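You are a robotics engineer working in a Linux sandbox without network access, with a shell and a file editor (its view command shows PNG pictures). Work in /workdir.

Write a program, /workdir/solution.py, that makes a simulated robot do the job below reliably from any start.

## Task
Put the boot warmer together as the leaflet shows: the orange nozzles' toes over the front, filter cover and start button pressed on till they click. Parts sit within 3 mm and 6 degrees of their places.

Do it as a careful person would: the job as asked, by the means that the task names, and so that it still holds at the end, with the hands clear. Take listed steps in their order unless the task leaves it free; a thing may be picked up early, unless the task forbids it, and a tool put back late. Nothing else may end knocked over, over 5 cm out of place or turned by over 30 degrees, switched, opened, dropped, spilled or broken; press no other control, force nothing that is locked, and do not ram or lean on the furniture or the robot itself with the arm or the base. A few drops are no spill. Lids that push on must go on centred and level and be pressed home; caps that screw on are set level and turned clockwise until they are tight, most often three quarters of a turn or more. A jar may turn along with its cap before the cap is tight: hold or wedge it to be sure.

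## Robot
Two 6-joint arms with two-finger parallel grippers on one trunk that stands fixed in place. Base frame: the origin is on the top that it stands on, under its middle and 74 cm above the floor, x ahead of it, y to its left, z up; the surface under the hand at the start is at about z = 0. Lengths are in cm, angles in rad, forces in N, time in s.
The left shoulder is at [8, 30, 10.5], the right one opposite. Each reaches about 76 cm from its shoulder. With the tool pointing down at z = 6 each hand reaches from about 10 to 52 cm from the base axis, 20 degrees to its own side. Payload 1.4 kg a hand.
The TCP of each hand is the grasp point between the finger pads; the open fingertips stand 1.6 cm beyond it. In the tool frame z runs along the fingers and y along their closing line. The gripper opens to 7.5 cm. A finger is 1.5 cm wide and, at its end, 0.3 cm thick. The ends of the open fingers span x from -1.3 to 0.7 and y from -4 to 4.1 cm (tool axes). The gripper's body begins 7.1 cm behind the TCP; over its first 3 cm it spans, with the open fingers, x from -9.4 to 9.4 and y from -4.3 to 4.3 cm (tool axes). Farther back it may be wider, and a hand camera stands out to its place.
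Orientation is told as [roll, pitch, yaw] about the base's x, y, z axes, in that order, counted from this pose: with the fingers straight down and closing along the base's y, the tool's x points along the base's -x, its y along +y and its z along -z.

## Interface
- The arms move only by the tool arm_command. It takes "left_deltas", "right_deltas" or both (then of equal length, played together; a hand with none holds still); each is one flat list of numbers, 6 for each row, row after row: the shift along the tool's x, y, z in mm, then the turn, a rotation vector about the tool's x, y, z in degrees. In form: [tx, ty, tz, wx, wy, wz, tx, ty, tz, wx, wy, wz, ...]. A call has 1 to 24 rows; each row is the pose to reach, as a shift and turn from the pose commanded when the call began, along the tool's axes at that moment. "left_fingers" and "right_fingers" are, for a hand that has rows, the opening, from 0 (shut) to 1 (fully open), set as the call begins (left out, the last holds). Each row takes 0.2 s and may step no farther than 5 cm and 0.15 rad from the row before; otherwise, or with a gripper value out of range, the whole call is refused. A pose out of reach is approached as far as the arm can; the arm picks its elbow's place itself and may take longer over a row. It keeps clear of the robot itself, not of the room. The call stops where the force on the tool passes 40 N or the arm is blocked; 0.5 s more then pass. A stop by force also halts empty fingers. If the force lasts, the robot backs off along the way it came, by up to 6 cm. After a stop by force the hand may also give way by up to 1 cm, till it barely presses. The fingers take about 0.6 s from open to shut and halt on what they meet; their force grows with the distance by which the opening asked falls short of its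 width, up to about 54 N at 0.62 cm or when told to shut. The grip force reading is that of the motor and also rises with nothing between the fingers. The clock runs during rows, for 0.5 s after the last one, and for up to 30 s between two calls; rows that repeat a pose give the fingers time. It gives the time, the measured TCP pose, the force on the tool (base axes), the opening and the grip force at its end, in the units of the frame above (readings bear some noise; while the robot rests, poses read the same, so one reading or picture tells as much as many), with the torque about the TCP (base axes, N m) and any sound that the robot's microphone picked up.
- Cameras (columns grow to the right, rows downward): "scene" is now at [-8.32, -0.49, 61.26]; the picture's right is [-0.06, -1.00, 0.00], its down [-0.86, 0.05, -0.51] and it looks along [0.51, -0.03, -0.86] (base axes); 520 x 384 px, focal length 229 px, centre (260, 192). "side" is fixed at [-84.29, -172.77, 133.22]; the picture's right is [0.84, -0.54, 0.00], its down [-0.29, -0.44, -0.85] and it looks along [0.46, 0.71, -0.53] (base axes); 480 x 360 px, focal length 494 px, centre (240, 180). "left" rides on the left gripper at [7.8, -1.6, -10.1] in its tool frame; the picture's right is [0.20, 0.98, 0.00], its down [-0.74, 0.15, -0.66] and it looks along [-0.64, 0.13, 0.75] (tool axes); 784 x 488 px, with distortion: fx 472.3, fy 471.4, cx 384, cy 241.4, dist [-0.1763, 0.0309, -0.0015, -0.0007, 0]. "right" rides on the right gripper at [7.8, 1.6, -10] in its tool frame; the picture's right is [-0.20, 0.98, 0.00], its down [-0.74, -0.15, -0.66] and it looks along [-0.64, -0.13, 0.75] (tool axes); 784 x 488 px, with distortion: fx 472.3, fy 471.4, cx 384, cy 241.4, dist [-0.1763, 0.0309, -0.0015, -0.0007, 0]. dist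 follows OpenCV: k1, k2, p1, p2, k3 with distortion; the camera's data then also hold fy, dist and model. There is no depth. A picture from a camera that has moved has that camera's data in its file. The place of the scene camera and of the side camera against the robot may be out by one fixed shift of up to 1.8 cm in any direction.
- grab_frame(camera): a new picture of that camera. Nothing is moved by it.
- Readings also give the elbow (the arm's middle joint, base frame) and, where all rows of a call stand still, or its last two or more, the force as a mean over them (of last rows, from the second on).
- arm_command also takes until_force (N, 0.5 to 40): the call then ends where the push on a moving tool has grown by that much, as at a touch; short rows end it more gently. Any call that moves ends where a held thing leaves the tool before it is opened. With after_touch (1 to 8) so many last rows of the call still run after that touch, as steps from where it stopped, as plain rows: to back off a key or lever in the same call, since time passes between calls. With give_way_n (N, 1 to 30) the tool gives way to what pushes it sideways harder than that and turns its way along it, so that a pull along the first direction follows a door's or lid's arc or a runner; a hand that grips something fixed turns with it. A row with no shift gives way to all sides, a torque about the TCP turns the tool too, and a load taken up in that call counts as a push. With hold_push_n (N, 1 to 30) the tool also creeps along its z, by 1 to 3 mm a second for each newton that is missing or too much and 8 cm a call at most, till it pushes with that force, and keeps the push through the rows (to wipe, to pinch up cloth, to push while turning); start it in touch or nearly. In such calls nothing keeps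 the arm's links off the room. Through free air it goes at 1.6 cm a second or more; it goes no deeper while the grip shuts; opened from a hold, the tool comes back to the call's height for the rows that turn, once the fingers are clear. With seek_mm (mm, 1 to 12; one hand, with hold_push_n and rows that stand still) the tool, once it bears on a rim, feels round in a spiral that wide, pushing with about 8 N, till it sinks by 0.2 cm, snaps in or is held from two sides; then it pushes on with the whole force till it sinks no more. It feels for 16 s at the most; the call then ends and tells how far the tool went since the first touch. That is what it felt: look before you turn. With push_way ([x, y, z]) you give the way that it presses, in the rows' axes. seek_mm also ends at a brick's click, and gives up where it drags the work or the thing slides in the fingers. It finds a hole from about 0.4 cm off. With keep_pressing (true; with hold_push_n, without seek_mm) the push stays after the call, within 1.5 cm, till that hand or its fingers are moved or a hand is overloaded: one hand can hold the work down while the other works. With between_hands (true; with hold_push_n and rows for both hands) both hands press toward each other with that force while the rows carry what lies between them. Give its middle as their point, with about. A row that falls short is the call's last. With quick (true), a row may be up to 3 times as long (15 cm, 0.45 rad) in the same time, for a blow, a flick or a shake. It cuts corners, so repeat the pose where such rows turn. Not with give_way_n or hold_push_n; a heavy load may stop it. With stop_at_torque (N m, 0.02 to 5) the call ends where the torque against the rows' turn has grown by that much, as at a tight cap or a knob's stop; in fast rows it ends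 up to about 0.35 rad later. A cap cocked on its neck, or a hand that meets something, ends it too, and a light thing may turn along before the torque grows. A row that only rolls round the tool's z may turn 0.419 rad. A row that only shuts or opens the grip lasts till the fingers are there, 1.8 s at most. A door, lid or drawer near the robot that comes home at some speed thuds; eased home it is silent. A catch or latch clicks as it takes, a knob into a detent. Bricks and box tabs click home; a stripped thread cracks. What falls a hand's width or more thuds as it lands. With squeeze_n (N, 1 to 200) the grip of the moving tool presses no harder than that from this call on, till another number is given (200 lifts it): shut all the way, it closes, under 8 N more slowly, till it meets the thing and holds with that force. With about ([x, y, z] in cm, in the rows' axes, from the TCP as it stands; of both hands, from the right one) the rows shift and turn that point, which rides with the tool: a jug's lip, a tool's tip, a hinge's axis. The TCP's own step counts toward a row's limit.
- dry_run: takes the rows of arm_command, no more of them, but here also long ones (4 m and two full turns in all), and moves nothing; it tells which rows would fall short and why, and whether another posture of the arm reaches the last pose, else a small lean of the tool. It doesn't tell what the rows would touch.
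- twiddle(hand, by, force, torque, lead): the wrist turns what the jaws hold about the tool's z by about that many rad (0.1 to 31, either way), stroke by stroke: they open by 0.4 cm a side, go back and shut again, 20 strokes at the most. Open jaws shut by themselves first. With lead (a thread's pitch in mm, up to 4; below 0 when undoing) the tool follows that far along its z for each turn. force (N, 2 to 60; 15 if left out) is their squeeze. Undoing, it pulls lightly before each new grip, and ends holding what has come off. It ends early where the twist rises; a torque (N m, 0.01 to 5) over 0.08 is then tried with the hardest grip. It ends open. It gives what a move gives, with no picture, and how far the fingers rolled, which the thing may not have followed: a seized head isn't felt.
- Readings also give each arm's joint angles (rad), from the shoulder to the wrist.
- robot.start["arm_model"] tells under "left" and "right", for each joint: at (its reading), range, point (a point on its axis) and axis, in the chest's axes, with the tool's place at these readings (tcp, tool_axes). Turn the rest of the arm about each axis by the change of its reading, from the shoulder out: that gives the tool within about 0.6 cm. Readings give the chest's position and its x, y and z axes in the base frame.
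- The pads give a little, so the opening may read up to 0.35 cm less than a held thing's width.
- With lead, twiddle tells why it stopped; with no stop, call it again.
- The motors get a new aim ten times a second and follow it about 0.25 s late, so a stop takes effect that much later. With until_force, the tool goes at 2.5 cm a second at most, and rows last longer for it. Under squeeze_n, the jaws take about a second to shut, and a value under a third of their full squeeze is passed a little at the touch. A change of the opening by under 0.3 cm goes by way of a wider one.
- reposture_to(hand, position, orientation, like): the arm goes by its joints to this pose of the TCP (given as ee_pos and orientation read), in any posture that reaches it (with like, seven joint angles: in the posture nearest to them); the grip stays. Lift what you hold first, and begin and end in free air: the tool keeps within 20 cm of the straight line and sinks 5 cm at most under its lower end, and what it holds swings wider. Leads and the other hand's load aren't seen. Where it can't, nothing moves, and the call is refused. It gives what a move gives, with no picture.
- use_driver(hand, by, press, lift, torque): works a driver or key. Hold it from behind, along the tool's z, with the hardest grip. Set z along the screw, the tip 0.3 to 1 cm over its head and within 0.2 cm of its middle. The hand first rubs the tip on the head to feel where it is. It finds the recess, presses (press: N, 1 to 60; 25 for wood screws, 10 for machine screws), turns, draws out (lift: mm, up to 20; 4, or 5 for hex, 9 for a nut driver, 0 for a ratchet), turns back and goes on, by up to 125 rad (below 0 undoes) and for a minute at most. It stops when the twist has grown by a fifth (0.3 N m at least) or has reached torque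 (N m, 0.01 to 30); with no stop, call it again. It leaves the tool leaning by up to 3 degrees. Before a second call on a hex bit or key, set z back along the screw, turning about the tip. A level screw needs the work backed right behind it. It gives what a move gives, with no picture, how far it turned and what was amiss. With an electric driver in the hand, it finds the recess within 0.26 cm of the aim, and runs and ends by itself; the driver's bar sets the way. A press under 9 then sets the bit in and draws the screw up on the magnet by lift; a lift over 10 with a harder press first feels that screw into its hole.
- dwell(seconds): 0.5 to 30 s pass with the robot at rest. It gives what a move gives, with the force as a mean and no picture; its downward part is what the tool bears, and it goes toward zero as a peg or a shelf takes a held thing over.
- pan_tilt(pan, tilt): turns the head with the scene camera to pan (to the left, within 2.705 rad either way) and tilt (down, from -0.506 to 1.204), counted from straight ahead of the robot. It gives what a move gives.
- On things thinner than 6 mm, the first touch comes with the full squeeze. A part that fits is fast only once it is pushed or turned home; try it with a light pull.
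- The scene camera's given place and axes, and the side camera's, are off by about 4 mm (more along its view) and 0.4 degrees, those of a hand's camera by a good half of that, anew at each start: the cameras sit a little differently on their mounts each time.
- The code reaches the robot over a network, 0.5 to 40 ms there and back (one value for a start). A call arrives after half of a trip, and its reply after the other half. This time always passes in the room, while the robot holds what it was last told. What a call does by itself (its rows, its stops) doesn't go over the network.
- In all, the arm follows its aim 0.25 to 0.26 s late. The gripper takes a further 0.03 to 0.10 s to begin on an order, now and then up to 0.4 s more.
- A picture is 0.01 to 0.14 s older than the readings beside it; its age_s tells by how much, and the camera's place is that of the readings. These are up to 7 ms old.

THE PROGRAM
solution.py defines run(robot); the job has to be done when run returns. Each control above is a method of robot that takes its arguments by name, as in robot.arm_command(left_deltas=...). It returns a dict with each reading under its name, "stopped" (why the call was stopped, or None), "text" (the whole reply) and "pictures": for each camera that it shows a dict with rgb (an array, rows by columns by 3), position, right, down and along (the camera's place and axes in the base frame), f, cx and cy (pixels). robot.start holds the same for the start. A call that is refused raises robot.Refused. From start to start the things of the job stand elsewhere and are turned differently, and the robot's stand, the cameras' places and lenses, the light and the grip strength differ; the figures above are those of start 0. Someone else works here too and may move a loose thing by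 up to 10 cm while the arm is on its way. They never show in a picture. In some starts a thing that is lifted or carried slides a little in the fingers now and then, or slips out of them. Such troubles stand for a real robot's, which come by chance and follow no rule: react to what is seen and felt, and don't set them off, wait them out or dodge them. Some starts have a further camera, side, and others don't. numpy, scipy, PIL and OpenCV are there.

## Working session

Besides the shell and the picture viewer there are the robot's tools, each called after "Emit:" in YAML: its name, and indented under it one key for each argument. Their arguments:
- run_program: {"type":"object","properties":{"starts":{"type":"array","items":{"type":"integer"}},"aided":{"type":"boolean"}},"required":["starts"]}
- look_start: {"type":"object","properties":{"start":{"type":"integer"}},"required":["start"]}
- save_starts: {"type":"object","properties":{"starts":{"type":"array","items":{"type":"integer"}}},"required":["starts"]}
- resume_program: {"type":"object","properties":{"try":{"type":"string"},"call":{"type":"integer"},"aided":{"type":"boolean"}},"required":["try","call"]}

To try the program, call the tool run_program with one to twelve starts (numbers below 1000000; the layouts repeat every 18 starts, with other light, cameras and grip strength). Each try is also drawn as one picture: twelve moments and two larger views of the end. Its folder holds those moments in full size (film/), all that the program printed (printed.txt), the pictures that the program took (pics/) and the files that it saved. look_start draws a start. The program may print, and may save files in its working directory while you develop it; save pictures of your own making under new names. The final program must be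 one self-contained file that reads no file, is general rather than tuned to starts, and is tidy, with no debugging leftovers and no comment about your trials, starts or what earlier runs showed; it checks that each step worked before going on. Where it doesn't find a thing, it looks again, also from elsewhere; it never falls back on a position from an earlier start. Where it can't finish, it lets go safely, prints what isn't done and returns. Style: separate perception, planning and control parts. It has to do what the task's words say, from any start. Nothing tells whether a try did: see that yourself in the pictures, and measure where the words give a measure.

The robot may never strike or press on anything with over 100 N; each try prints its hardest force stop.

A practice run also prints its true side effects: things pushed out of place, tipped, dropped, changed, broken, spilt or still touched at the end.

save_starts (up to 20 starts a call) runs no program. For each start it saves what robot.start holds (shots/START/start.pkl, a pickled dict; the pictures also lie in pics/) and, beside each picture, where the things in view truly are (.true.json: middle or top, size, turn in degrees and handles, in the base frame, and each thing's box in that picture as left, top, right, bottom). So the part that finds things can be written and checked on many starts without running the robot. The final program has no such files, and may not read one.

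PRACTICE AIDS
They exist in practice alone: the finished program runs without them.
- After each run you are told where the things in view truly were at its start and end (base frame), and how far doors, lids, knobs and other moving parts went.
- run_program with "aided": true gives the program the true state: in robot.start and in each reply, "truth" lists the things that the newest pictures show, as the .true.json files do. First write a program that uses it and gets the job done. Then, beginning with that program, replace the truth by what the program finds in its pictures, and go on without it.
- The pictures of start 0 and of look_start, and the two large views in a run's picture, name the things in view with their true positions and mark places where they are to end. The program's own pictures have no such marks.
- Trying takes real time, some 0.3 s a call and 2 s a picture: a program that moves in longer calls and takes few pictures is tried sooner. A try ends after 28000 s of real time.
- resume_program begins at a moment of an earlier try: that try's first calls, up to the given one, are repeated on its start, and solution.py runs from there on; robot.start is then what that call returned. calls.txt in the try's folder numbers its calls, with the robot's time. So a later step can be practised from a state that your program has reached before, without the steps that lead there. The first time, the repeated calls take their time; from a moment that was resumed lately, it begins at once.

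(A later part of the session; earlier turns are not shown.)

```bash
cd /workdir; cat src/10_geometry.py src/20_models.py
```

```text
"""Assembles the boot warmer in the order of its leaflet.

The file has five parts: geometry and kinematics, models of the parts, perception
(edge matching feeding one Kalman filter over the parts' poses and the arms' errors),
planning (grasps, free paths) and control (guarded moves, the job itself).
Lengths are in cm and angles in rad; a pose is a 4 x 4 matrix in the base frame.
"""
import itertools
import re
from dataclasses import dataclass, field, replace

import cv2
import numpy as np
from scipy.spatial import ConvexHull
from scipy.spatial.distance import cdist
from scipy.spatial.transform import Rotation
import sys; sys.path.insert(0, '/workdir/dev'); import dbg  #dbg

# ======================================================================================
# Geometry and kinematics
# ======================================================================================

UP = np.array([0.0, 0.0, 1.0])
FINGERS_DOWN = np.diag([-1.0, 1.0, -1.0])
DEG = np.pi / 180


def pose(rotation=np.eye(3), position=(0.0, 0.0, 0.0)):
    """Pose, or stack of poses, from rotation and position."""
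    rotation, position = np.asarray(rotation), np.asarray(position)
    out = np.zeros(np.broadcast_shapes(rotation.shape[:-2], position.shape[:-1]) + (4, 4))
    out[..., :3, :3], out[..., :3, 3], out[..., 3, 3] = rotation, position, 1.0
    return out


def shift(x=0.0, y=0.0, z=0.0):
    return pose(position=(x, y, z))


def turn(axis, angle):
    """Pose, or stack of poses, turned about the x, y or z axis."""
    i, j = {"x": (1, 2), "y": (2, 0), "z": (0, 1)}[axis]
    out = np.tile(np.eye(4), np.shape(angle) + (1, 1))
    out[..., i, i] = out[..., j, j] = np.cos(angle)
    out[..., j, i], out[..., i, j] = np.sin(angle), -np.sin(angle)
    return out


def inverse(frame):
    back = np.swapaxes(frame[..., :3, :3], -1, -2)
    return pose(back, -(back @ frame[..., :3, 3:])[..., 0])


def carry(frame, points):
    """Points given in a frame (or in each of a stack of frames), in the frame's parent."""
    moved = points @ np.swapaxes(frame[..., :3, :3], -1, -2)
    return moved + (frame[:3, 3] if frame.ndim == 2 else frame[..., None, :3, 3])


def from_twist(twist):
    """Pose from a shift and a rotation vector."""
    return pose(Rotation.from_rotvec(twist[..., 3:]).as_matrix(), twist[..., :3])


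def to_twist(frame):
    return np.concatenate([frame[..., :3, 3], Rotation.from_matrix(frame[..., :3, :3]).as_rotvec()], -1)


def adjoint(frame):
    """Matrix that takes a small twist in a frame to the same twist in its parent."""
    rotation = frame[:3, :3]
    return np.block([[rotation, np.cross(frame[:3, 3], rotation.T).T], [np.zeros((3, 3)), rotation]])


def between(start, end, fractions):
    """Poses on the straight line from start to end."""
    return start @ from_twist(np.outer(fractions, to_twist(inverse(start) @ end)))


def norm(vectors):
    return np.linalg.norm(vectors, axis=-1)


def unit(vectors):
    return vectors / np.maximum(norm(vectors), 1e-9)[..., None]


def lean_of(frame):
    """Angle between a frame's z axis and its parent's."""
    return np.arccos(np.clip(frame[..., 2, 2], -1, 1))


def yaw_of(frame):
    return np.arctan2(frame[1, 0] - frame[0, 1], frame[0, 0] + frame[1, 1])


def hand_pose(azimuth, tilt):
    """Tool at the origin whose fingers lean from straight down toward the azimuth."""
    return turn("z", azimuth) @ turn("y", -np.asarray(tilt)) @ pose(FINGERS_DOWN)


class Kinematics:
    """One arm as its motors read it: pan, shoulder, elbow, wrist pitch, wrist yaw, roll."""

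    SHOULDER_OUT, UPPER_ARM, FOREARM, WRIST, HAND, TCP_OFFSET = 2.0, 26.40, 25.22, 7.39, 16.63, 4.40
    ELBOW_ZERO = -0.2402
    JOINTS = [0, 1, 3, 4, 5, 6]

    def __init__(self, model, chest):
        self.origin = np.array([*model["point"][0][:2], model["point"][1][2]]) + chest
        self.sense = np.sign(model["axis"][0][2])
        self.low, self.high = np.array(model["range"])[self.JOINTS].T

    def links(self, q):
        """Frames of the upper arm, forearm, wrist link and tool; z runs along each link."""
        pan = pose(position=self.origin) @ turn("z", self.sense * q[..., 0])
        upper = pan @ shift(x=self.SHOULDER_OUT) @ turn("y", q[..., 1])
        fore = upper @ shift(z=self.UPPER_ARM) @ turn("y", q[..., 2] + self.ELBOW_ZERO)
        wrist = fore @ shift(z=self.FOREARM) @ turn("y", q[..., 3] - self.ELBOW_ZERO)
        tool = (wrist @ shift(z=self.WRIST) @ turn("x", self.sense * (q[..., 4] - np.pi / 2))
                @ turn("z", self.sense * q[..., 5]) @ shift(self.TCP_OFFSET, 0, self.HAND))
        return upper, fore, wrist, tool

    def tool(self, q):
        return self.links(q)[3]

    def joints(self, tool):
        """Joint angles for tool poses, elbow up; NaN where the arm is too short."""
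        axes = tool[..., :3, :3]
        wrist = tool[..., :3, 3] - axes @ [self.TCP_OFFSET, 0, self.HAND] - self.origin
        pan = np.arctan2(wrist[..., 1], wrist[..., 0])
        local = turn("z", -pan)[..., :3, :3] @ axes
        side = -np.arcsin(np.clip(local[..., 1, 2], -1, 1))
        pitch = np.arctan2(local[..., 0, 2], local[..., 2, 2]) % (2 * np.pi)
        roll = np.arctan2(local[..., 1, 0], local[..., 1, 1])
        out = norm(wrist[..., :2]) - self.SHOULDER_OUT - self.WRIST * np.sin(pitch)
        rise = wrist[..., 2] - self.WRIST * np.cos(pitch)
        a, b = self.UPPER_ARM, self.FOREARM
        cos_bend = (out ** 2 + rise ** 2 - a * a - b * b) / (2 * a * b)
        bend = np.arccos(np.where(np.abs(cos_bend) < 1, cos_bend, np.nan))
        shoulder = np.arctan2(out, rise) - np.arctan2(b * np.sin(bend), a + b * np.cos(bend))
        elbow = bend - self.ELBOW_ZERO
        return np.stack([self.sense * pan, shoulder, elbow, pitch - shoulder - elbow,
                         np.pi / 2 + self.sense * side, self.sense * roll], -1)

    def slack(self, q):
        """How far joint angles are from any limit and from a stretched elbow."""
        margin = np.minimum(q - self.low, self.high - q).min(-1)
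        return np.nan_to_num(np.minimum(margin, q[..., 2] + self.ELBOW_ZERO - 0.25), nan=-1.0)

    def gravity_torque(self, q):
        """Approximate torque of the arm's weight on each joint, in N m."""
        upper = q[..., 1]
        fore = upper + q[..., 2] + self.ELBOW_ZERO
        pitch = upper + q[..., 2] + q[..., 3]
        side = q[..., 4] - np.pi / 2
        wrist = (0.82 + 0.43 * np.cos(side)) * np.sin(pitch)
        elbow = wrist + 4.6 * np.sin(fore)
        return np.stack([0 * side, elbow + 7.6 * np.sin(upper), elbow, wrist,
                         0.43 * np.sin(side) * np.cos(pitch), 0 * side], -1)


# ======================================================================================
# Models of the parts and of the robot
# ======================================================================================

def ring(radius, z, x=0.0, y=0.0, corners=40):
    angle = np.arange(corners) * 2 * np.pi / corners
    return np.c_[x + radius * np.cos(angle), y + radius * np.sin(angle), np.full(corners, z)]


def lathe(profile, x=0.0, y=0.0, corners=40):
    return np.vstack([ring(radius, z, x, y, corners) for radius, z in profile])


def box(xs, ys, zs):
    return np.array(list(itertools.product(xs, ys, zs)), float)


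def rounded(points, radius):
    """Corners of the hull of balls about the points."""
    around, rise = np.meshgrid((np.arange(12) + 0.5) * np.pi / 6, (np.arange(6) - 2.5) * np.pi / 6)
    ball = np.stack([np.cos(around) * np.cos(rise), np.sin(around) * np.cos(rise), np.sin(rise)], -1)
    return (points[:, None] + radius * ball.reshape(-1, 3) / np.cos(np.pi / 12) ** 2).reshape(-1, 3)


def rectangle(xs, ys, z):
    """Loop that runs counter-clockwise seen from above."""
    return np.array([(xs[0], ys[0], z), (xs[1], ys[0], z), (xs[1], ys[1], z), (xs[0], ys[1], z)])


def spread(starts, ends, gap):
    """Evenly spaced samples on line segments: segment index, point and step."""
    counts = np.maximum(1, np.round(norm(ends - starts) / gap)).astype(int)
    index = np.repeat(np.arange(len(starts)), counts)
    rank = np.arange(len(index)) - np.repeat(np.cumsum(counts) - counts, counts) + 0.5
    steps = ((ends - starts) / counts[:, None])[index]
    return index, starts[index] + steps * rank[:, None], steps


def thin_out(points, cell):
    return points[np.unique(np.round(points / cell), axis=0, return_index=True)[1]]


@dataclass
class Piece:
    """Convex piece of a shape; the corners of a sharp one show as edges in pictures."""
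    corners: np.ndarray
    sharp: bool = False
    is_round: bool = False


@dataclass
class Mark:
    """Closed line on a piece: the rim of a hole or a printed figure.

    shade is 1 if the side to the left of the line is darker, -1 if lighter, 0 if unknown.
    width is that of the figure, which a picture has to resolve.
    """
    loop: np.ndarray
    normal: np.ndarray
    piece: int = 0
    shade: int = 1
    width: float = np.inf


class Shape:
    """Convex pieces with marks on them, sampled along every edge that can show in a picture."""

    def __init__(self, pieces, marks=(), gap=0.3):
        self.pieces, self.planes, rows = pieces, [], []
        for number, piece in enumerate(pieces):
            hull = ConvexHull(piece.corners)
            normals = hull.equations[:, :3]
            self.planes.append(np.unique(hull.equations.round(4), axis=0))
            face, corner = np.nonzero(hull.neighbors > np.arange(len(normals))[:, None])
            other = hull.neighbors[face, corner]
            flatness = (normals[face] * normals[other]).sum(1)
            ends = [piece.corners[hull.simplices[face, (corner + k) % 3]] for k in (1, 2)]
            edge, points, steps = spread(*ends, gap)
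            row = (points, steps, normals[face][edge], normals[other][edge], (flatness[edge] < 0.5) & piece.sharp,
                   np.full(len(edge), number), np.zeros(len(edge)), np.full(len(edge), np.inf))
            rows.append([column[flatness[edge] < 0.99999] for column in row])
        for mark in marks:
            edge, points, steps = spread(mark.loop, np.roll(mark.loop, -1, 0), gap)
            normals = np.broadcast_to(mark.normal, mark.loop.shape)[edge]
            rows.append((points, steps, normals, normals, np.ones(len(edge), bool),
                         *(np.full(len(edge), value) for value in (mark.piece, mark.shade, mark.width))))
        (self.points, self.steps, self.normal_a, self.normal_b, self.drawn, self.piece_of,
         self.shade, self.width) = (np.concatenate(column) for column in zip(*rows))
        bounds = np.array([(piece.corners.min(0), piece.corners.max(0)) for piece in pieces])
        self.centres, self.halves = bounds.mean(1), (bounds[:, 1] - bounds[:, 0]) / 2
        self.low, self.high = bounds[:, 0].min(0), bounds[:, 1].max(0)
        self.middle, self.radius = (self.low + self.high) / 2, norm(self.high - self.low) / 2
        self.skin = thin_out(self.points, max(0.7, self.radius / 4))
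        self.templates = {}

    def outline(self, eye, finest):
        """Indices of the samples that the eye sees as silhouette or as drawn edges no finer than that."""
        rays = unit(eye - self.points)
        a, b = (rays * self.normal_a).sum(1), (rays * self.normal_b).sum(1)
        facing = np.maximum(a, b)
        drawn = self.drawn & (facing > 0.12) & (self.width * np.maximum(facing, 0.12) > finest)
        shown = np.nonzero(((a > 0) != (b > 0)) | drawn)[0]
        return shown[~self.hides(eye, self.points[shown], own_piece=self.piece_of[shown])]

    def hides(self, eye, points, grow=-0.03, own_piece=None):
        """Which points the shape, grown by a margin, hides from the eye."""
        rays = points - eye
        hidden = np.zeros(len(points), bool)
        for number, (planes, centre, half) in enumerate(zip(self.planes, self.centres, self.halves)):
            along = np.clip(rays @ (centre - eye) / (rays * rays).sum(1), 0, 1)
            near = (norm(eye + rays * along[:, None] - centre) < norm(half) + abs(grow)) & ~hidden
            if own_piece is not None:
                near &= own_piece != number
            if near.any():
                slope = rays[near] @ planes[:, :3].T
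                cut = (grow - planes[:, :3] @ eye - planes[:, 3]) / np.where(np.abs(slope) < 1e-9, 1e-9, slope)
                enters = np.where(slope < 0, cut, 0).max(1, initial=0)
                hidden[near] = enters < np.where(slope >= 0, cut, 1).min(1, initial=1)
        return hidden

    def template(self, sector, level, count=48):
        """Evenly spread samples of the outline seen from a direction given in steps of 10 degrees."""
        if (sector, level) not in self.templates:
            around, rise = sector * 10 * DEG, level * 10 * DEG
            way = np.array([np.cos(around) * np.cos(rise), np.sin(around) * np.cos(rise), np.sin(rise)])
            shown = self.outline(self.middle + 60 * way, finest=0.5)
            length = np.cumsum(norm(np.cross(self.steps[shown], way)))
            self.templates[sector, level] = shown[np.searchsorted(length, (np.arange(count) + 0.5) / count * length[-1])]
        return self.templates[sector, level]

    def distance(self, points):
        """Signed distance of points from the pieces; if anything, it is told too short."""
        nearest = np.full(points.shape[:-1], np.inf)
        for piece, planes, centre, half in zip(self.pieces, self.planes, self.centres, self.halves):
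            offset = np.abs(points - centre)
            beyond = offset - half
            if piece.is_round:
                beyond = np.stack([norm(offset[..., :2]) - half[0], beyond[..., 2]], -1)
            distance = norm(np.maximum(beyond, 0)) + np.minimum(beyond.max(-1), 0)
            if len(planes) < 12:
                distance = np.maximum(distance, (points @ planes[:, :3].T + planes[:, 3]).max(-1))
            nearest = np.minimum(nearest, distance)
        return nearest

    def box_distance(self, points):
        """Signed distance of points from the box that encloses the whole shape."""
        beyond = np.abs(points - self.middle) - (self.high - self.low) / 2
        return norm(np.maximum(beyond, 0)) + np.minimum(beyond.max(-1), 0)


def mouth(radius, x=0.0, shade=1):
    """Rim of a hole in a thing's underside."""
    return Mark(ring(radius, 0, x)[::-1], -UP, shade=shade)


def turned_piece(profile, x=0.0, y=0.0, sharp=False):
    return Piece(lathe(profile, x, y), sharp, is_round=True)


DECK, PAN_FLOOR, BLOCK_TOP, SPIGOT_TOP, PEG_TOP, NECK = 5.0, 0.4, 6.8, 7.2, 5.9, 1.8
GREY_LENGTH, BLACK_LENGTH, SOCKET = 10.3, 7.3, 1.75
SPIGOTS = [(x, 4.2) for x in (-10.8, -3.6, 3.6, 10.8)]
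FILTER_WELL, CEDAR_WELL, BLOCK, PEG = (-9.1, -4.8), (-4.7, -4.8), (-7.0, -4.8), (9.5, -5.0)


def base_shape():
    """The warmer's base; its front, with the wells and the button's peg, faces -y."""
    housing = rounded(box((-14.35, 14.35), (-8.35, 8.35), (0.35, DECK - 0.65)), 0.63)
    pieces = [Piece(housing), Piece(box((-11.5, -2.5), (-7.0, -2.6), (DECK, BLOCK_TOP)), sharp=True),
              turned_piece([(0.4, DECK), (0.4, PEG_TOP)], *PEG, sharp=True)]
    marks = [Mark(ring(1.68, BLOCK_TOP, *FILTER_WELL), UP, 1), Mark(ring(1.28, BLOCK_TOP, *CEDAR_WELL), UP, 1)]
    for x, y in SPIGOTS:
        marks.append(Mark(ring(1.28, SPIGOT_TOP, x, y), UP, len(pieces)))
        pieces.append(turned_piece([(1.62, DECK), (1.62, SPIGOT_TOP - 0.6), (1.33, SPIGOT_TOP)], x, y))
    return Shape(pieces, marks)


def pan_shape():
    length, width, wall, height = 14.0, 2.8, 0.25, 1.56
    boxes = [box((-length, length), (-width, width), (0, PAN_FLOOR))]
    for side in (1, -1):
        boxes.append(box((-length, length), (side * width, side * (width - wall)), (0, height)))
        boxes.append(box((side * length, side * (length - wall)), (-width, width), (0, height)))
    holes = [Mark(ring(1.73, PAN_FLOOR, x), UP, shade=0) for x, _ in SPIGOTS]
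    return Shape([Piece(corners) for corners in boxes], holes + [mouth(1.73, x, shade=0) for x, _ in SPIGOTS])


def tube_shape(length):
    neck = [(1.63, length - NECK), (1.63, length - 0.45), (1.31, length)]
    return Shape([turned_piece([(1.985, 0), (1.985, length - NECK)]), turned_piece(neck)],
                 [Mark(ring(1.29, length), UP, 1), mouth(SOCKET)])


def teal_shape():
    profile = np.array([(1.98, 0), (1.98, 3.2), (1.39, 6.0), (0.98, 6.67), (0.7, 6.8)])
    stripes = []
    for z, shade in itertools.product((3.7, 4.4, 5.1), (1, -1)):
        z -= 0.09 * shade
        loop = ring(np.interp(z, profile[:, 1], profile[:, 0]), z)
        stripes.append(Mark(loop, unit(loop * [1, 1, 0]) + 0.2 * UP, shade=shade, width=0.18))
    return Shape([turned_piece(profile)], stripes + [mouth(SOCKET)])


def orange_shape():
    """The boot nozzle; its toe points along -y."""
    side = [(1.97, 2.87), (1.93, 5.55), (1.39, 6.13), (-1.23, 6.32), (-4.46, 5.48), (-4.52, 4.25), (-1.98, 2.87)]
    head = np.array([(x, y, z) for y, z in side for x in (-1.76, 1.76)])
    return Shape([turned_piece([(1.985, 0), (1.985, 2.9)]), Piece(head)], [mouth(SOCKET)])


def button_shape():
    profile = [(1.35, 0), (1.4, 0.05), (1.4, 1.38), (1.33, 1.57), (1.22, 1.66), (1.07, 1.69)]
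    return Shape([turned_piece(profile)], [mouth(0.5)], gap=0.2)


def cover_shape():
    slots = [Mark(rectangle((x - 0.15, x + 0.15), (-1.75, 1.75), 3.8), UP, width=0.3)
             for x in 0.9 * np.arange(-4, 5)]
    rim = Mark(rectangle((-4.6, 4.6), (-2.3, 2.3), 0)[::-1], -UP, shade=0)
    return Shape([Piece(box((-4.93, 4.93), (-2.635, 2.635), (0, 3.78)), sharp=True)], slots + [rim])


def finger_shape(side):
    """Finger with its pad in the plane y = 0 of the tool, lying toward side * y."""
    knee = [(0.65, 0.74, -1.18), (0.65, 0, -1.18), (-2.95, 0.07, -1.18), (-2.95, 0.5, -1.18)]
    tip = [(0.62, 0, 1.52), (0.62, 0.28, 1.52), (-0.61, 0, 1.48), (-0.61, 0.15, 1.48)]
    root = [(0.6, 2.35, -4.9), (0.65, 2.4, -6.3), (0.65, 0.3, -6.3), (-7.7, 0.4, -6.5), (-7.7, 1.0, -6.5),
            (-1.5, 2.4, -6.5)]
    rack = box((-7.0, 0.8), (-3.9 if side < 0 else 0.0, 2.3), (-8.0, -6.4 if side < 0 else -7.0))
    return Shape([Piece(np.array(corners) * [1, side, 1]) for corners in (tip + knee, knee + root, rack)], gap=0.2)


def leaflet_shape():
    """The leaflet's board, which leans back from its foot toward +x."""
    board = carry(turn("y", 35 * DEG), box((0, 0.2), (-21.7, 21.7), (0, 30.7)))
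    return Shape([Piece(board)], gap=0.6)


@dataclass
class Grip:
    """Way to hold a thing, in its frame: the pads close across the azimuth, on one of the anchors."""
    azimuth: float
    width: float
    anchors: list
    depth: float = 0.0  # how far beyond the TCP the anchor lies


@dataclass(eq=False)
class Kind:
    """A kind of thing.

    symmetry: turns about z that leave it the same (0 for any turn).
    colour: its red/green and blue/green log ratios and its brightness, against the table.
    falls: the directions in its frame that can point down once it has fallen over.
    """
    name: str
    shape: Shape
    count: int
    symmetry: int
    colour: tuple
    grips: list = field(default_factory=list)
    falls: list = field(default_factory=list)
    reversible: bool = False  # the same upside down

    def turns(self, step=15 * DEG):
        """The poses, relative to its own, in which it looks the same."""
        count = self.symmetry or round(2 * np.pi / step)
        return turn("z", np.arange(count) * 2 * np.pi / count)

    def equivalents(self):
        """Its turns, and those upside down if it is reversible."""
        flips = [np.eye(4)] + [shift(z=self.shape.high[2]) @ turn("x", np.pi)] * self.reversible
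        return np.concatenate([flip @ self.turns() for flip in flips])

    def rests(self):
        """The poses in which it can lie on the table with its middle over the origin, upright first."""
        corners = np.vstack([piece.corners for piece in self.shape.pieces])
        rests = [shift(*-self.shape.middle[:2])]
        for down in unit(np.array(self.falls, float).reshape(-1, 3)):
            axis = np.cross(down, -UP) if down[2] < 0.999 else np.array([1.0, 0.0, 0.0])
            lying = from_twist(np.r_[0, 0, 0, unit(axis) * np.arccos(-down[2])])
            rests.append(shift(*-carry(lying, self.shape.middle)[:2], -carry(lying, corners)[:, 2].min()) @ lying)
        return rests


def round_grip(radius, heights, depth=0.0):
    return [Grip(0.0, 2 * radius, [(0, 0, z) for z in heights], depth)]


def plug_shape(radius, height):
    return Shape([turned_piece([(radius, 0), (radius, height)], sharp=True)], gap=0.2)


SIDE, FLANK = (1, 0, 0), (0, 1, 0)
BASE = Kind("base", base_shape(), 1, 1, (-0.04, 0.06, -0.71))
LEAFLET = Kind("leaflet", leaflet_shape(), 1, 1, (0.03, -0.05, -0.05))
PAN = Kind("drip pan", pan_shape(), 1, 2, (-0.27, 0.40, -0.58),
           [Grip(0.0, 5.6, [(x, 0, 0.95) for x in (0, 1.5, -1.5, 3, -3)], 1.0)], [UP, FLANK])
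CEDAR = Kind("cedar cartridge", plug_shape(1.19, 3.16), 1, 0, (0.31, -0.28, -0.72),
             round_grip(1.2, (2.45, 1.6), 1.0), [SIDE], reversible=True)
FILTER = Kind("air filter", plug_shape(1.585, 3.16), 1, 0, (0.0, 0.0, 0.2),
              round_grip(1.6, (2.45, 1.6), 1.0), [SIDE], reversible=True)
BUTTON = Kind("start button", button_shape(), 1, 0, (0.97, -0.07, -0.88), round_grip(1.4, (0.95,), 1.0), [SIDE, UP])
COVER = Kind("filter cover", cover_shape(), 1, 2, (-0.03, 0.04, -0.25), [Grip(0.0, 5.28, [(0, 0, 2.3)])], [UP, FLANK, SIDE])
GREY = Kind("grey tube", tube_shape(GREY_LENGTH), 4, 0, (-0.03, 0.02, -0.68), round_grip(1.985, (6.3, 4.5)), [SIDE, UP])
BLACK = Kind("black tube", tube_shape(BLACK_LENGTH), 2, 0, (0.0, -0.01, -1.44), round_grip(1.985, (3.5,)), [SIDE, UP])
TEAL = Kind("teal nozzle", teal_shape(), 2, 0, (-0.61, 0.05, -0.92), round_grip(1.98, (2.2,)), [SIDE, (0.98, 0, 0.21)])
ORANGE = Kind("orange nozzle", orange_shape(), 2, 1, (0.5, -0.5, -0.48),
              [Grip(side * np.pi / 2, 3.52, [(0, -0.3, 4.9)], 0.5) for side in (1, -1)]
              + [Grip(azimuth, 6.47, [(0, -1.27, 4.9)], 0.3) for azimuth in (0, np.pi)],
              [(1, -0.05, 0), (-1, -0.05, 0), FLANK, (0, 0.08, 1), (0, -0.25, 0.97), (0, -0.86, -0.51)])
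KINDS = [BASE, LEAFLET, PAN, ORANGE, TEAL, BUTTON, CEDAR, COVER, FILTER, GREY, BLACK]


@dataclass(eq=False)
class Slot:
    """Place of a part, with its seat in the base's frame."""
    kind: Kind
    seat: np.ndarray
    depth: float         # how far the part sinks once it has met its counterpart
    below: "Slot" = None
    drop: float = 0.0    # how far above its seat it is let go
    hurdle: float = 0.0  # how far something that it has to clear stands above its counterpart
    clicks: bool = False
    part: "Body" = None

    @property
    def done(self):
        return self.part is not None and (self.part.latched or not self.clicks)


def leaflet_steps():
    """The leaflet's steps after the first, each with the slots that it fills in any order."""
    def on_top(kind, below):
        return Slot(kind, below.seat @ shift(z=below.kind.shape.high[2] - NECK), NECK, below)

    pan = Slot(PAN, shift(0, SPIGOTS[0][1], DECK), SPIGOT_TOP - DECK)
    tubes = [Slot(GREY, shift(x, y, DECK + PAN_FLOOR), SPIGOT_TOP - DECK - PAN_FLOOR, pan) for x, y in SPIGOTS]
    risers = [on_top(BLACK, tube) for tube in (tubes[0], tubes[3])]
    return [[pan],
            [Slot(kind, shift(*well, DECK), BLOCK_TOP - DECK, drop=0.4)
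             for kind, well in ((CEDAR, CEDAR_WELL), (FILTER, FILTER_WELL))],
            [Slot(BUTTON, shift(*PEG, DECK), PEG_TOP - DECK, drop=0.2, clicks=True),
             Slot(COVER, shift(*BLOCK, DECK), BLOCK_TOP - DECK, drop=0.3, hurdle=1.4, clicks=True)],
            tubes,
            [on_top(TEAL, tube) for tube in tubes[1:3]],
            risers,
            [on_top(ORANGE, riser) for riser in risers]]


def balls_along(start, end, radius):
    """Rows of (x, y, z, radius) that cover a rod."""
    count = int(np.ceil(norm(np.subtract(end, start)) / (0.8 * radius))) + 1
    return np.c_[np.linspace(start, end, count), np.full(count, radius)]


PLATE = Shape([Piece(box((-3.6, 3.4), (-10, 10), (0, 0.2)))], gap=0.6)  # under each arm's column
FINGERS = {side: finger_shape(side) for side in (1, -1)}
FINGER_BRACE = np.vstack([np.linspace((-3.0, y, -1.2), (-8.6, y, -4.9), 8) for y in (0.2, 1.3)])  # room to leave behind a finger
FINGER_SKINS = {side: np.vstack([thin_out(shape.points[shape.piece_of < 2], 0.8), FINGER_BRACE * [1, side, 1]])
                for side, shape in FINGERS.items()}
FINGER_TIP = np.array([(x, 0.0, 1.52) for x in (-0.61, 0.62)])
FULL_OPENING = 7.5
SHOULDER_BALLS = np.vstack([balls_along((0, y, 0), (0, y, 5.5), 3.5) for y in (-1.4, 1.4)])
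LINK_BALLS = [
    np.vstack([SHOULDER_BALLS, balls_along((0, 0, 9), (0, 0, 19), 4.0), balls_along((0, 0, 20), (0, 0, 26.4), 5.6)]),
    balls_along((-6, 0, 2), (0, 0, 25.2), 4.4),
    balls_along((-4.5, 0, 5.5), (1, 0, 4), 4.2),
    np.vstack([balls_along((-4.4, 0, -17), (-4.4, 0, -10.2), 3.5)]
              + [balls_along((x, -3.4, -8.6), (x, 3.4, -8.6), 1.8) for x in (-8.0, -5.4, -2.8, -0.2)]
              + [balls_along((1, 0, -10.5), (6, 0, -11), 1.7)])]
CAMERA_RADIUS = 2.3
POLE_BALLS = np.vstack([[(0, 0, 0, 7.0)], balls_along((0, 0, 5), (-2, 0, 12), 4.2),
                        balls_along((-2, 0, 12), (-15, 0, 45), 2.8), balls_along((-15, 0, 45), (-15, 0, 62), 2.8)])
```

```bash
cd /workdir; cat src/40_planning.py
```

```text
# ======================================================================================
# Planning
# ======================================================================================

STANDOFF, LIFT, HOVER = 6.5, 3.5, 2.5


@dataclass
class Grasp:
    """A grip with one anchor and one tilt of the hand."""
    tool: np.ndarray  # the tool's pose in the thing's frame
    width: float
    wide: float       # opening with which to reach round the thing
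    cost: float

    @property
    def loose(self):
        """Opening with which to let go of the thing."""
        return min(self.wide, self.width + 1.3)


def grasps_of(kind, room, step=10):
    """The grasps, at tilts that many degrees apart, in which the thing stays clear of the gripper's body."""
    grasps = [Grasp(shift(*anchor) @ hand_pose(grip.azimuth, tilt * DEG) @ shift(z=-grip.depth), grip.width,
                    min(FULL_OPENING, grip.width + room),
                    norm(np.subtract(anchor, grip.anchors[0]) * (0.6, 0.6, 0.25)) + 0.8 * ((tilt - 12) * DEG) ** 2
                    + 0.5 * (2.2 - min(room, FULL_OPENING - grip.width)))
              for grip in kind.grips for anchor in grip.anchors for tilt in range(-90, 91, step)]
    balls = LINK_BALLS[3]
    return [grasp for grasp in grasps if (kind.shape.distance(carry(grasp.tool, balls[:, :3])) - balls[:, 3]).min() > 0.3]


@dataclass
class Transfer:
    """One move of a part, to its slot or, where it needs another grasp first, to a pose on the table."""
    hand: Hand
    body: Body
    grasp: Grasp
    facing: np.ndarray  # the equivalent of the body's pose to which the grasp applies
    goal: np.ndarray
    slot: Slot
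    cost: float

    def pick_pose(self):
        return self.body.pose() @ self.facing @ self.grasp.tool


class Planner:
    """Clearances, free paths, viewpoints and grasps, for the world as it is estimated."""

    LEAST_GAP, LEAST_SLACK = 0.15, 0.07
    JOINT_REACH = np.array([40.0, 40.0, 35.0, 22.0, 17.0, 10.0])

    def __init__(self, world):
        self.world = world
        self.random = np.random.default_rng(0)
        self.imagined = []  # obstacles that are not there yet
        self.floor = 0.0    # raised while things may stand about unseen

    def seat(self, slot):
        return self.world.base.pose() @ slot.seat

    def misfit(self, body, slot):
        """How far a body is from sitting in a slot: aside, above its seat, and turned or leaning."""
        seats = self.seat(slot) @ (slot.kind.turns() if slot.kind.symmetry else np.eye(4)[None])
        errors = inverse(seats) @ body.pose()
        angle = norm(to_twist(errors)[:, 3:]).min() if slot.kind.symmetry else lean_of(errors[0])
        return norm(errors[0, :2, 3]), errors[0, 2, 3], angle

    def gaps(self, centres, radii, obstacles, cap):
        """Least distance of each row of balls from the obstacles, given as (shape, pose)."""
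        least = np.full(len(centres), cap)
        middles = centres.mean(1)
        reaches = (norm(centres - middles[:, None]) + radii).max(1)
        for shape, placed in obstacles:
            back = inverse(placed)
            rows = np.nonzero(shape.box_distance(carry(back, middles)) - reaches < least)[0]
            if len(rows):
                local = carry(back, centres[rows])
                distance = shape.box_distance(local) - radii
                close = distance < least[rows, None]
                distance[close] = shape.distance(local[close]) - np.broadcast_to(radii, close.shape)[close]
                least[rows] = np.minimum(least[rows], distance.min(1))
        return least

    def clearance(self, hand, q, opening, load=None, ignore=(), cap=4.0):
        """Least distance of the arm and its load (shape, pose in the tool) from all else, for rows of joints."""
        bodies = [body for body in self.world.bodies if body.parent is not hand and body not in ignore]
        obstacles = [(body.shape, body.pose()) for body in bodies] + self.imagined
        tool = hand.links(q)[3]
        centres, radii = hand.balls(q)
        fingers = np.vstack([np.vstack([skin, FINGER_TIP]) + (0, side * opening / 2, 0) for side, skin in FINGER_SKINS.items()])
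        points = fingers if load is None else np.vstack([fingers, carry(load[1], load[0].skin)])
        points = carry(tool, points)
        upper, fore, wrist = np.cumsum([len(balls) for balls in LINK_BALLS[:3]])
        least = np.minimum((centres[..., 2] - radii)[:, upper:].min(1), points[..., 2].min(1)) - self.floor
        shoulder = len(SHOULDER_BALLS)  # it hardly strays, so a gap there counts threefold
        least = np.minimum.reduce([least, 3 * self.gaps(centres[:, :shoulder], radii[:shoulder], obstacles, cap / 3),
                                   self.gaps(centres[:, shoulder:fore], radii[shoulder:fore], obstacles, cap),
                                   self.gaps(centres[:, fore:], radii[fore:], obstacles, cap),
                                   self.gaps(points, 0.0, obstacles, cap)])
        for leaflet in self.world.all_of(LEAFLET):
            wall = leaflet.shape.high[0] - 2
            least = np.minimum(least, wall - carry(inverse(leaflet.pose()), centres)[..., 0].max(1) - 2)
        ends = np.concatenate([centres[:, wrist:], points[:, ::5]], 1)
        end_radii = np.r_[radii[wrist:], np.zeros(ends.shape[1] - len(radii[wrist:]))]
        own = norm(ends[:, :, None] - centres[:, None, :upper]) - end_radii[:, None] - radii[:upper]
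        other = self.world.other(hand)
        moving = np.vstack([np.column_stack(other.balls(other.q)), np.column_stack(other.fist(other.q))])
        foreign = np.vstack([POLE_BALLS, other.column(), moving])
        return np.minimum.reduce([least, own.min((1, 2)), self.ball_gap(ends, end_radii, self.feet()),
                                  self.ball_gap(centres, radii, foreign) - 1.0, self.ball_gap(ends, end_radii, foreign) - 0.3,
                                  self.ball_gap(*hand.fist(q), moving) - 1.0])

    def feet(self):
        return np.vstack([POLE_BALLS[:1]] + [hand.foot() for hand in self.world.hands])

    @staticmethod
    def ball_gap(centres, radii, balls):
        distance = cdist(centres.reshape(-1, 3), balls[:, :3]) - balls[:, 3]
        return (distance.min(1).reshape(centres.shape[:2]) - radii).min(1)

    def clearance_now(self, hand, q, cap=4.0):
        """Clearance with the present opening and load."""
        load = (hand.held.shape, hand.held.local) if hand.held else None
        return self.clearance(hand, q, hand.opening, load, cap=cap)

    def segment(self, start, end, step=1.2):
        count = int(np.ceil(norm((end - start) * self.JOINT_REACH) / step)) + 1
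        return np.linspace(start, end, max(count, 2))

    def path(self, hand, goal):
        """Corners of a free path in joint space, or None; near its ends it may be as tight as they are."""
        ends = np.array([hand.q, goal])
        room = self.clearance_now(hand, ends)
        if room[1] < 0:
            return None

        def passes(q, margin):
            away = norm((q[:, None] - ends) * self.JOINT_REACH)
            needed = np.minimum(margin, (room - 0.15 - 0.1 * np.abs(room) + 0.08 * away).min(1))
            return self.clearance_now(hand, q, margin + 0.1) >= needed

        for margin, tries in ((3.5, 120), (2.2, 300), (1.2, 900)):
            paths = []
            while len(paths) < 3 and (corners := self.connect(hand, ends, lambda q: passes(q, margin), tries)):
                paths.append(self.shorten(corners, lambda q: passes(q, margin)))
                if self.length(paths[-1]) < 1.4 * self.length(ends) + 15:
                    break
            if paths:
                return min(paths, key=self.length)
        return None

    def length(self, corners):
        return norm(np.diff(corners, axis=0) * self.JOINT_REACH).sum()

    def connect(self, hand, ends, passes, tries):
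        """Grows a random tree from either end until the two meet."""
        trees = [([end], [None]) for end in ends]

        def grow(tree, target):
            nodes, parents = tree
            nearest = int(np.argmin(norm((np.array(nodes) - target) * self.JOINT_REACH)))
            steps = self.segment(nodes[nearest], target)[1:]
            reached = 0
            for chunk in np.split(steps, [4, 20]):
                free = passes(chunk) if len(chunk) else np.ones(0, bool)
                reached += int(np.cumprod(free).sum())
                if not free.all():
                    break
            for index in sorted({reached // 2, reached} - {0}):
                nodes.append(steps[index - 1])
                parents.append(nearest)
            return reached == len(steps)

        def branch(tree):
            nodes, parents = tree
            chain = [len(nodes) - 1]
            while parents[chain[-1]] is not None:
                chain.append(parents[chain[-1]])
            return [nodes[index] for index in chain]

        for number in range(tries):
            if grow(trees[number % 2], trees[1 - number % 2][0][-1]):
                return branch(trees[0])[::-1] + branch(trees[1])[1:]
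            nodes = trees[number % 2][0]
            grow(trees[number % 2], self.sample(hand, nodes[self.random.integers(len(nodes))]))
        return None

    def sample(self, hand, near):
        """Random joint angles, mostly with the tool raised from where it is at the given ones."""
        kinematics = hand.kinematics
        rise = self.random.normal((0, 0, 7), (3, 3, 4))
        q = kinematics.joints(shift(*rise) @ kinematics.tool(near) @ from_twist(np.r_[0, 0, 0, self.random.normal(0, 0.12, 3)]))
        if self.random.random() < 0.4 or np.isnan(q).any():
            q = near + self.random.normal((0, -0.25, 0, -0.1, 0, 0), 0.35)
        low = np.maximum(kinematics.low + self.LEAST_SLACK, [-np.inf, -0.8, 0.6, -np.inf, -np.inf, -np.inf])
        return np.clip(q, low, kinematics.high - self.LEAST_SLACK)

    def shorten(self, corners, passes):
        corners = list(corners)
        for number in range(24):
            if len(corners) == 2:
                break
            first, last = (0, len(corners) - 2) if number == 0 else np.sort(self.random.choice(len(corners) - 1, 2, replace=False))
            a, b = self.random.random(2) * (number % 2)
            start = corners[first] + a * (corners[first + 1] - corners[first])
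            end = corners[last + 1] + b * (corners[last] - corners[last + 1])
            if passes(self.segment(start, end)).all():
                corners[first + 1:last + 1] = [start, end] if number % 2 else []
        return corners

    def posture_cost(self, hand, tools):
        """Joint readings for tool poses and their awkwardness, which is infinite out of reach."""
        q = hand.joints(tools)
        slack = np.minimum(hand.kinematics.slack(q), hand.kinematics.slack(q + hand.bend(q, hand.errors)) + 0.03)
        cost = 12 * np.maximum(0.25 - slack, 0) ** 2 + 0.5 * (q[..., 4] - np.pi / 2) ** 2 + 0.1 * q[..., 5] ** 2
        cost += 1.5 * np.maximum(1.1 - q[..., 2], 0) ** 2
        return q, np.where((slack > self.LEAST_SLACK) & (q[..., 1] > -0.9), cost, np.inf)

    def views(self, hand, target, distance):
        """Ways for the hand's camera to see a point past the fingers: joints, cost, side, tilt and eye."""
        ahead = np.arctan2(*(target - hand.kinematics.origin)[1::-1])
        sides, tilts, ranges = box(np.arange(-90, 91, 15) * DEG, np.arange(-20, 61, 10) * DEG, (1.0, 1.25, 1.6)).T
        rays = np.outer(distance * ranges, unit(np.array([0.0, -0.2, 1.0])))
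        tools = shift(*target) @ hand_pose(ahead + sides, tilts) @ pose(position=-carry(hand.camera.local, rays))
        q, cost = self.posture_cost(hand, tools)
        return q, cost + ranges, sides, tilts, (tools @ hand.camera.local)[:, :3, 3]

    def in_sight(self, hand, eye, points, subject):
        """The share of the points that neither the other arm nor a thing, but for the subject, hides."""
        other = self.world.other(hand)
        balls = np.vstack([POLE_BALLS, other.column(), np.column_stack(other.balls(other.q))])
        rays = points - eye
        along = np.clip((balls[:, :3] - eye) @ rays.T / (rays * rays).sum(1), 0, 1)
        shown = (norm(eye + along[..., None] * rays - balls[:, None, :3]) > balls[:, 3:]).all(0)
        for thing in other.fingers() + [body for body in self.world.bodies if body is not subject]:
            back = inverse(thing.pose())
            shown &= ~thing.shape.hides(carry(back, eye), carry(back, points))
        return shown.mean()

    def best_view(self, hand, q, cost, eyes, points, subject, margin):
        """The cheapest of the views that is free and shows the points, or None."""
        best, least = None, np.inf
        for index in np.argsort(cost)[:np.isfinite(cost).sum()]:
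            if cost[index] >= least:
                break
            shown = self.in_sight(hand, eyes[index], points, subject)
            total = cost[index] + 4 * (1 - shown)
            if shown > 0.3 and total < least and self.clearance_now(hand, q[index, None], margin + 1)[0] > margin:
                best, least = q[index], total
        return best

    def viewpoint(self, hand, target, distance, subject=None, side=0.0, tilt=25 * DEG, margin=4.0):
        """Joints at which the hand's camera sees a point; side and tilt are wishes."""
        q, cost, sides, tilts, eyes = self.views(hand, target, distance)
        cost += (sides - side) ** 2 + (tilts - tilt) ** 2
        return self.best_view(hand, q, cost, eyes, target + ring(1.5, 0, corners=6), subject, margin)

    def cross_view(self, hand, body):
        """Joints at which the hand's camera sees a body across the line of sight of the other hand's."""
        target = body.pose()[:3, 3]
        q, cost, _, tilts, eyes = self.views(hand, target, 26)
        sight = unit((target - self.world.other(hand).camera.pose()[:3, 3])[:2])
        cost = 0.4 * cost + 3 * (unit((target - eyes)[:, :2]) @ sight) ** 2 + (tilts - 30 * DEG) ** 2
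        return self.best_view(hand, q, cost, eyes, carry(body.pose(), body.shape.skin), body, 4.0)

    def station_costs(self, hand, body, grasps, poses, rise, placing):
        """Cost of taking a body from each pose (or of leaving it there) with each grasp."""
        costs = np.full((len(grasps), len(poses)), np.inf)
        for number, grasp in enumerate(grasps):
            tools = poses @ grasp.tool
            level = np.nonzero((np.abs(tools[:, 2, 1]) < 0.2) & (tools[:, 2, 2] < 0.05))[0]
            empty = [tools[level] @ shift(z=-back) for back in (0, STANDOFF / 2, STANDOFF)]
            laden = [shift(z=height) @ tools[level] for height in (1.2, rise / 2 + 0.6, rise)]
            q, cost = self.posture_cost(hand, np.array(empty + laden))
            cost = cost.max(0, initial=0)
            usable = np.isfinite(cost)
            if not usable.any():
                continue
            opening = (grasp.loose if placing else grasp.wide) + 0.4
            gaps = self.clearance(hand, q[:, usable].reshape(-1, 6), opening, None, [body], 2.5).reshape(6, -1)
            tight = 2.5 * np.maximum(1.3 - gaps[1:].min(0), 0) ** 2 + 0.3 * (2.5 - gaps[2]) ** 2
            costs[number, level[usable]] = np.where(gaps.min(0) > self.LEAST_GAP, cost[usable] + tight, np.inf)
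        return costs

    def slot_costs(self, body, grasps, slot):
        """Poses in which a body fills a slot, and the costs by hand, grasp and pose."""
        poses, rise = self.seat(slot) @ shift(z=slot.drop) @ slot.kind.turns(), slot.depth + slot.hurdle + HOVER
        return poses, np.array([self.station_costs(hand, body, grasps, poses, rise, True) for hand in self.world.hands])

    def pick_costs(self, body, grasps, placed):
        poses = placed @ body.kind.equivalents()
        return np.array([self.station_costs(hand, body, grasps, poses, LIFT, False) for hand in self.world.hands])

    def hardest_slot(self, slots, bodies):
        """The slot that would be hardest to reach once the others are filled."""
        def cost(slot):
            self.imagined = [(other.kind.shape, self.seat(other)) for other in slots if other is not slot]
            grasps = grasps_of(slot.kind, 2.2, 15)
            costs = self.slot_costs(next(body for body in bodies if body.kind is slot.kind), grasps, slot)[1].min(2)
            self.imagined = []
            return np.minimum(costs.min(1), 20).sum()
        return max(slots, key=cost) if len(slots) > 1 else slots[0]

    def transfer(self, bodies, slot, aversion):
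        """The best next move toward filling a slot with one of the bodies; None if there is none."""
        easy, narrow = grasps_of(slot.kind, 2.2), grasps_of(slot.kind, 1.1, 5)
        options = self.direct_moves(bodies, easy, slot, aversion)
        if min(option.cost for option in options) > 2:
            options += self.direct_moves(bodies, narrow, slot, aversion)
        for grasps in (easy, narrow):
            if min(option.cost for option in options) > 6:
                options += [self.detour(body, grasps, slot, aversion) for body in bodies]
        best = min(options, key=lambda option: option.cost)
        return best if np.isfinite(best.cost) else None

    def direct_moves(self, bodies, grasps, slot, aversion):
        goals, place = self.slot_costs(bodies[0], grasps, slot)
        return [self.best_move(body, grasps, place, goals, slot, aversion) for body in bodies]

    def make_room(self, body, aversion):
        """A move that takes the nearest loose part away from a body that is hemmed in, or None."""
        def gap(other):
            return self.gaps(carry(body.pose(), body.shape.skin)[None], 0.0, [(other.shape, other.pose())], 9.0)[0]
        loose = [other for other in self.world.bodies if other.kind.grips and other.parent is None and other is not body]
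        for other in sorted(loose, key=gap):
            if gap(other) < 7:
                move = self.detour(other, grasps_of(other.kind, 1.4), None, aversion)
                if np.isfinite(move.cost):
                    return move
        return None

    def best_move(self, body, grasps, onward, goals, slot, aversion):
        """The cheapest pick, given the onward costs by hand, grasp and goal."""
        pick = self.pick_costs(body, grasps, body.pose())
        extra = [[grasp.cost + aversion(hand, body, grasp) for grasp in grasps] for hand in self.world.hands]
        total = pick.min(2) + onward.min(2) + extra
        h, g = np.unravel_index(np.argmin(total), total.shape)
        return Transfer(self.world.hands[h], body, grasps[g], body.kind.equivalents()[np.argmin(pick[h, g])],
                        goals[np.argmin(onward[h, g])], slot, total[h, g])

    def elbow_room(self, body, points, cap):
        """Least distance of each row of points from the other things and from the robot's feet."""
        obstacles = [(other.shape, other.pose()) for other in self.world.bodies if other is not body]
        return np.minimum(self.gaps(points, 0.0, obstacles, cap), self.ball_gap(points, 0.0, self.feet()) - 3)

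    def free_spots(self, body):
        """Places on the table with room round them, a few within easy reach of either arm and of both."""
        spots = box(np.arange(12, 48, 1.5), np.arange(-42, 43, 1.5), [1.0])
        room = self.elbow_room(body, spots[:, None], 10.0)
        room = np.where(room > 4.0, room + self.random.normal(0, 0.3, len(room)), -np.inf)
        left, right = (np.abs(norm(spots - hand.kinematics.origin) - 32) for hand in self.world.hands)
        chosen = []
        for stretch in (np.maximum(left, right), left, right) * 2:
            best = np.argmax(room - 0.3 * stretch)
            if np.isfinite(room[best]):
                chosen.append(spots[best] * [1, 1, 0])
                room[norm(spots - chosen[-1]) < 9] = -np.inf
        return chosen

    def stops(self, body, rests):
        """Poses in which a body can be set down in these ways."""
        kind, stops = body.kind, []
        for spot, rest in itertools.product(self.free_spots(body), rests):
            yaws = np.arange(0, 360, 360 if kind.symmetry == 0 and abs(rest[2, 2]) > 0.99 else 30) * DEG
            stops.extend(shift(*spot) @ turn("z", yaws) @ rest)
        return [stop for stop in stops if self.elbow_room(body, carry(stop, kind.shape.skin)[None], 3.0)[0] > 1.5]

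    def detour(self, body, grasps, slot, aversion):
        """The first move of the cheapest way to the slot (if any) that sets the body down for a new grasp."""
        kind = body.kind
        own = np.array([grasp.cost for grasp in grasps])
        stops = self.stops(body, kind.rests() if lean_of(body.pose()) > 1.0 else kind.rests()[:1])
        if not stops:
            return Transfer(None, body, None, None, None, None, np.inf)
        goals = (np.array(stops)[:, None] @ kind.turns()).reshape(-1, 4, 4)
        costs = np.array([self.station_costs(hand, body, grasps, goals, LIFT, False) for hand in self.world.hands])
        at_stop = costs.reshape(2, len(grasps), len(stops), -1).min(3)
        to_go = direct = self.slot_costs(body, grasps, slot)[1].min(2) if slot else np.zeros((2, len(grasps)))
        for _ in range(2):
            from_stop = 3 + (at_stop + (to_go + own)[..., None]).min((0, 1))
            to_go = np.minimum(direct, (at_stop + from_stop).min(2))
        return self.best_move(body, grasps, costs + np.repeat(from_stop, len(kind.turns())), goals, None, aversion)

    def onward(self, transfer, slots):
        """The best goal for a held part as it now sits in the fingers: one of the slots, else the table."""
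        hand, body = transfer.hand, transfer.body
        grasp = replace(transfer.grasp, tool=inverse(body.local))
        options = [(slot, self.seat(slot) @ body.kind.turns()) for slot in slots if slot.kind is body.kind]
        if stops := self.stops(body, body.kind.rests()):
            options.append((None, (np.array(stops)[:, None] @ body.kind.turns()).reshape(-1, 4, 4)))
        moves = []
        for slot, goals in options:
            rise = slot.depth + slot.hurdle + HOVER if slot else LIFT
            costs = self.station_costs(hand, body, [grasp], shift(z=0.7) @ goals, rise, True)[0]
            costs += 0 if slot else 6 + 4 * lean_of(goals)
            moves.append(replace(transfer, grasp=grasp, goal=goals[np.argmin(costs)], slot=slot, cost=costs.min()))
        best = min(moves, key=lambda move: move.cost, default=None)
        return best if best and np.isfinite(best.cost) else None

    def press_pose(self, body, aversion):
        """The hand, and its pose in a part's frame, that presses the middle of its top with shut fingers."""
        azimuths, tilts, _ = box(np.arange(0, 360, 15) * DEG, np.arange(10, 61, 10) * DEG, [0]).T
        tools = shift(z=body.shape.high[2]) @ hand_pose(azimuths, tilts) @ shift(*-FINGER_TIP[1])
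        options = []
        for hand in self.world.hands:
            q, cost = self.posture_cost(hand, np.array([shift(z=height) @ body.pose() @ tools for height in (0, LIFT)]))
            for index in np.nonzero(np.isfinite(cost.max(0)))[0]:
                gap = self.clearance(hand, q[:, index], 0.0, None, [body], 2.0).min()
                reach = norm(hand.kinematics.tool(q[0, index])[:2, 3] - hand.kinematics.origin[:2])
                total = cost[:, index].max() + tilts[index] ** 2 + (2 - gap) ** 2 + reach / 50 + aversion(hand, body, None)
                options += [(total, hand, tools[index])] if gap > self.LEAST_GAP else []
        return min(options, key=lambda option: option[0])[1:] if options else None

    def way_out(self, hand):
        """A pose that the tool reaches on a straight line out of a tight spot, or None."""
        here, best, most = hand.pose(), None, -np.inf
        for up, back in ((4, 0), (0, 5), (3, 3), (2, 0)):
            end = shift(z=up) @ here @ shift(z=-back)
            q = hand.joints(between(here, end, np.linspace(0.15, 1, 6)))
            if hand.kinematics.slack(q).min() > 0 and (room := self.clearance_now(hand, q, 1.5).sum()) > most:
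                best, most = end, room
        return best
```

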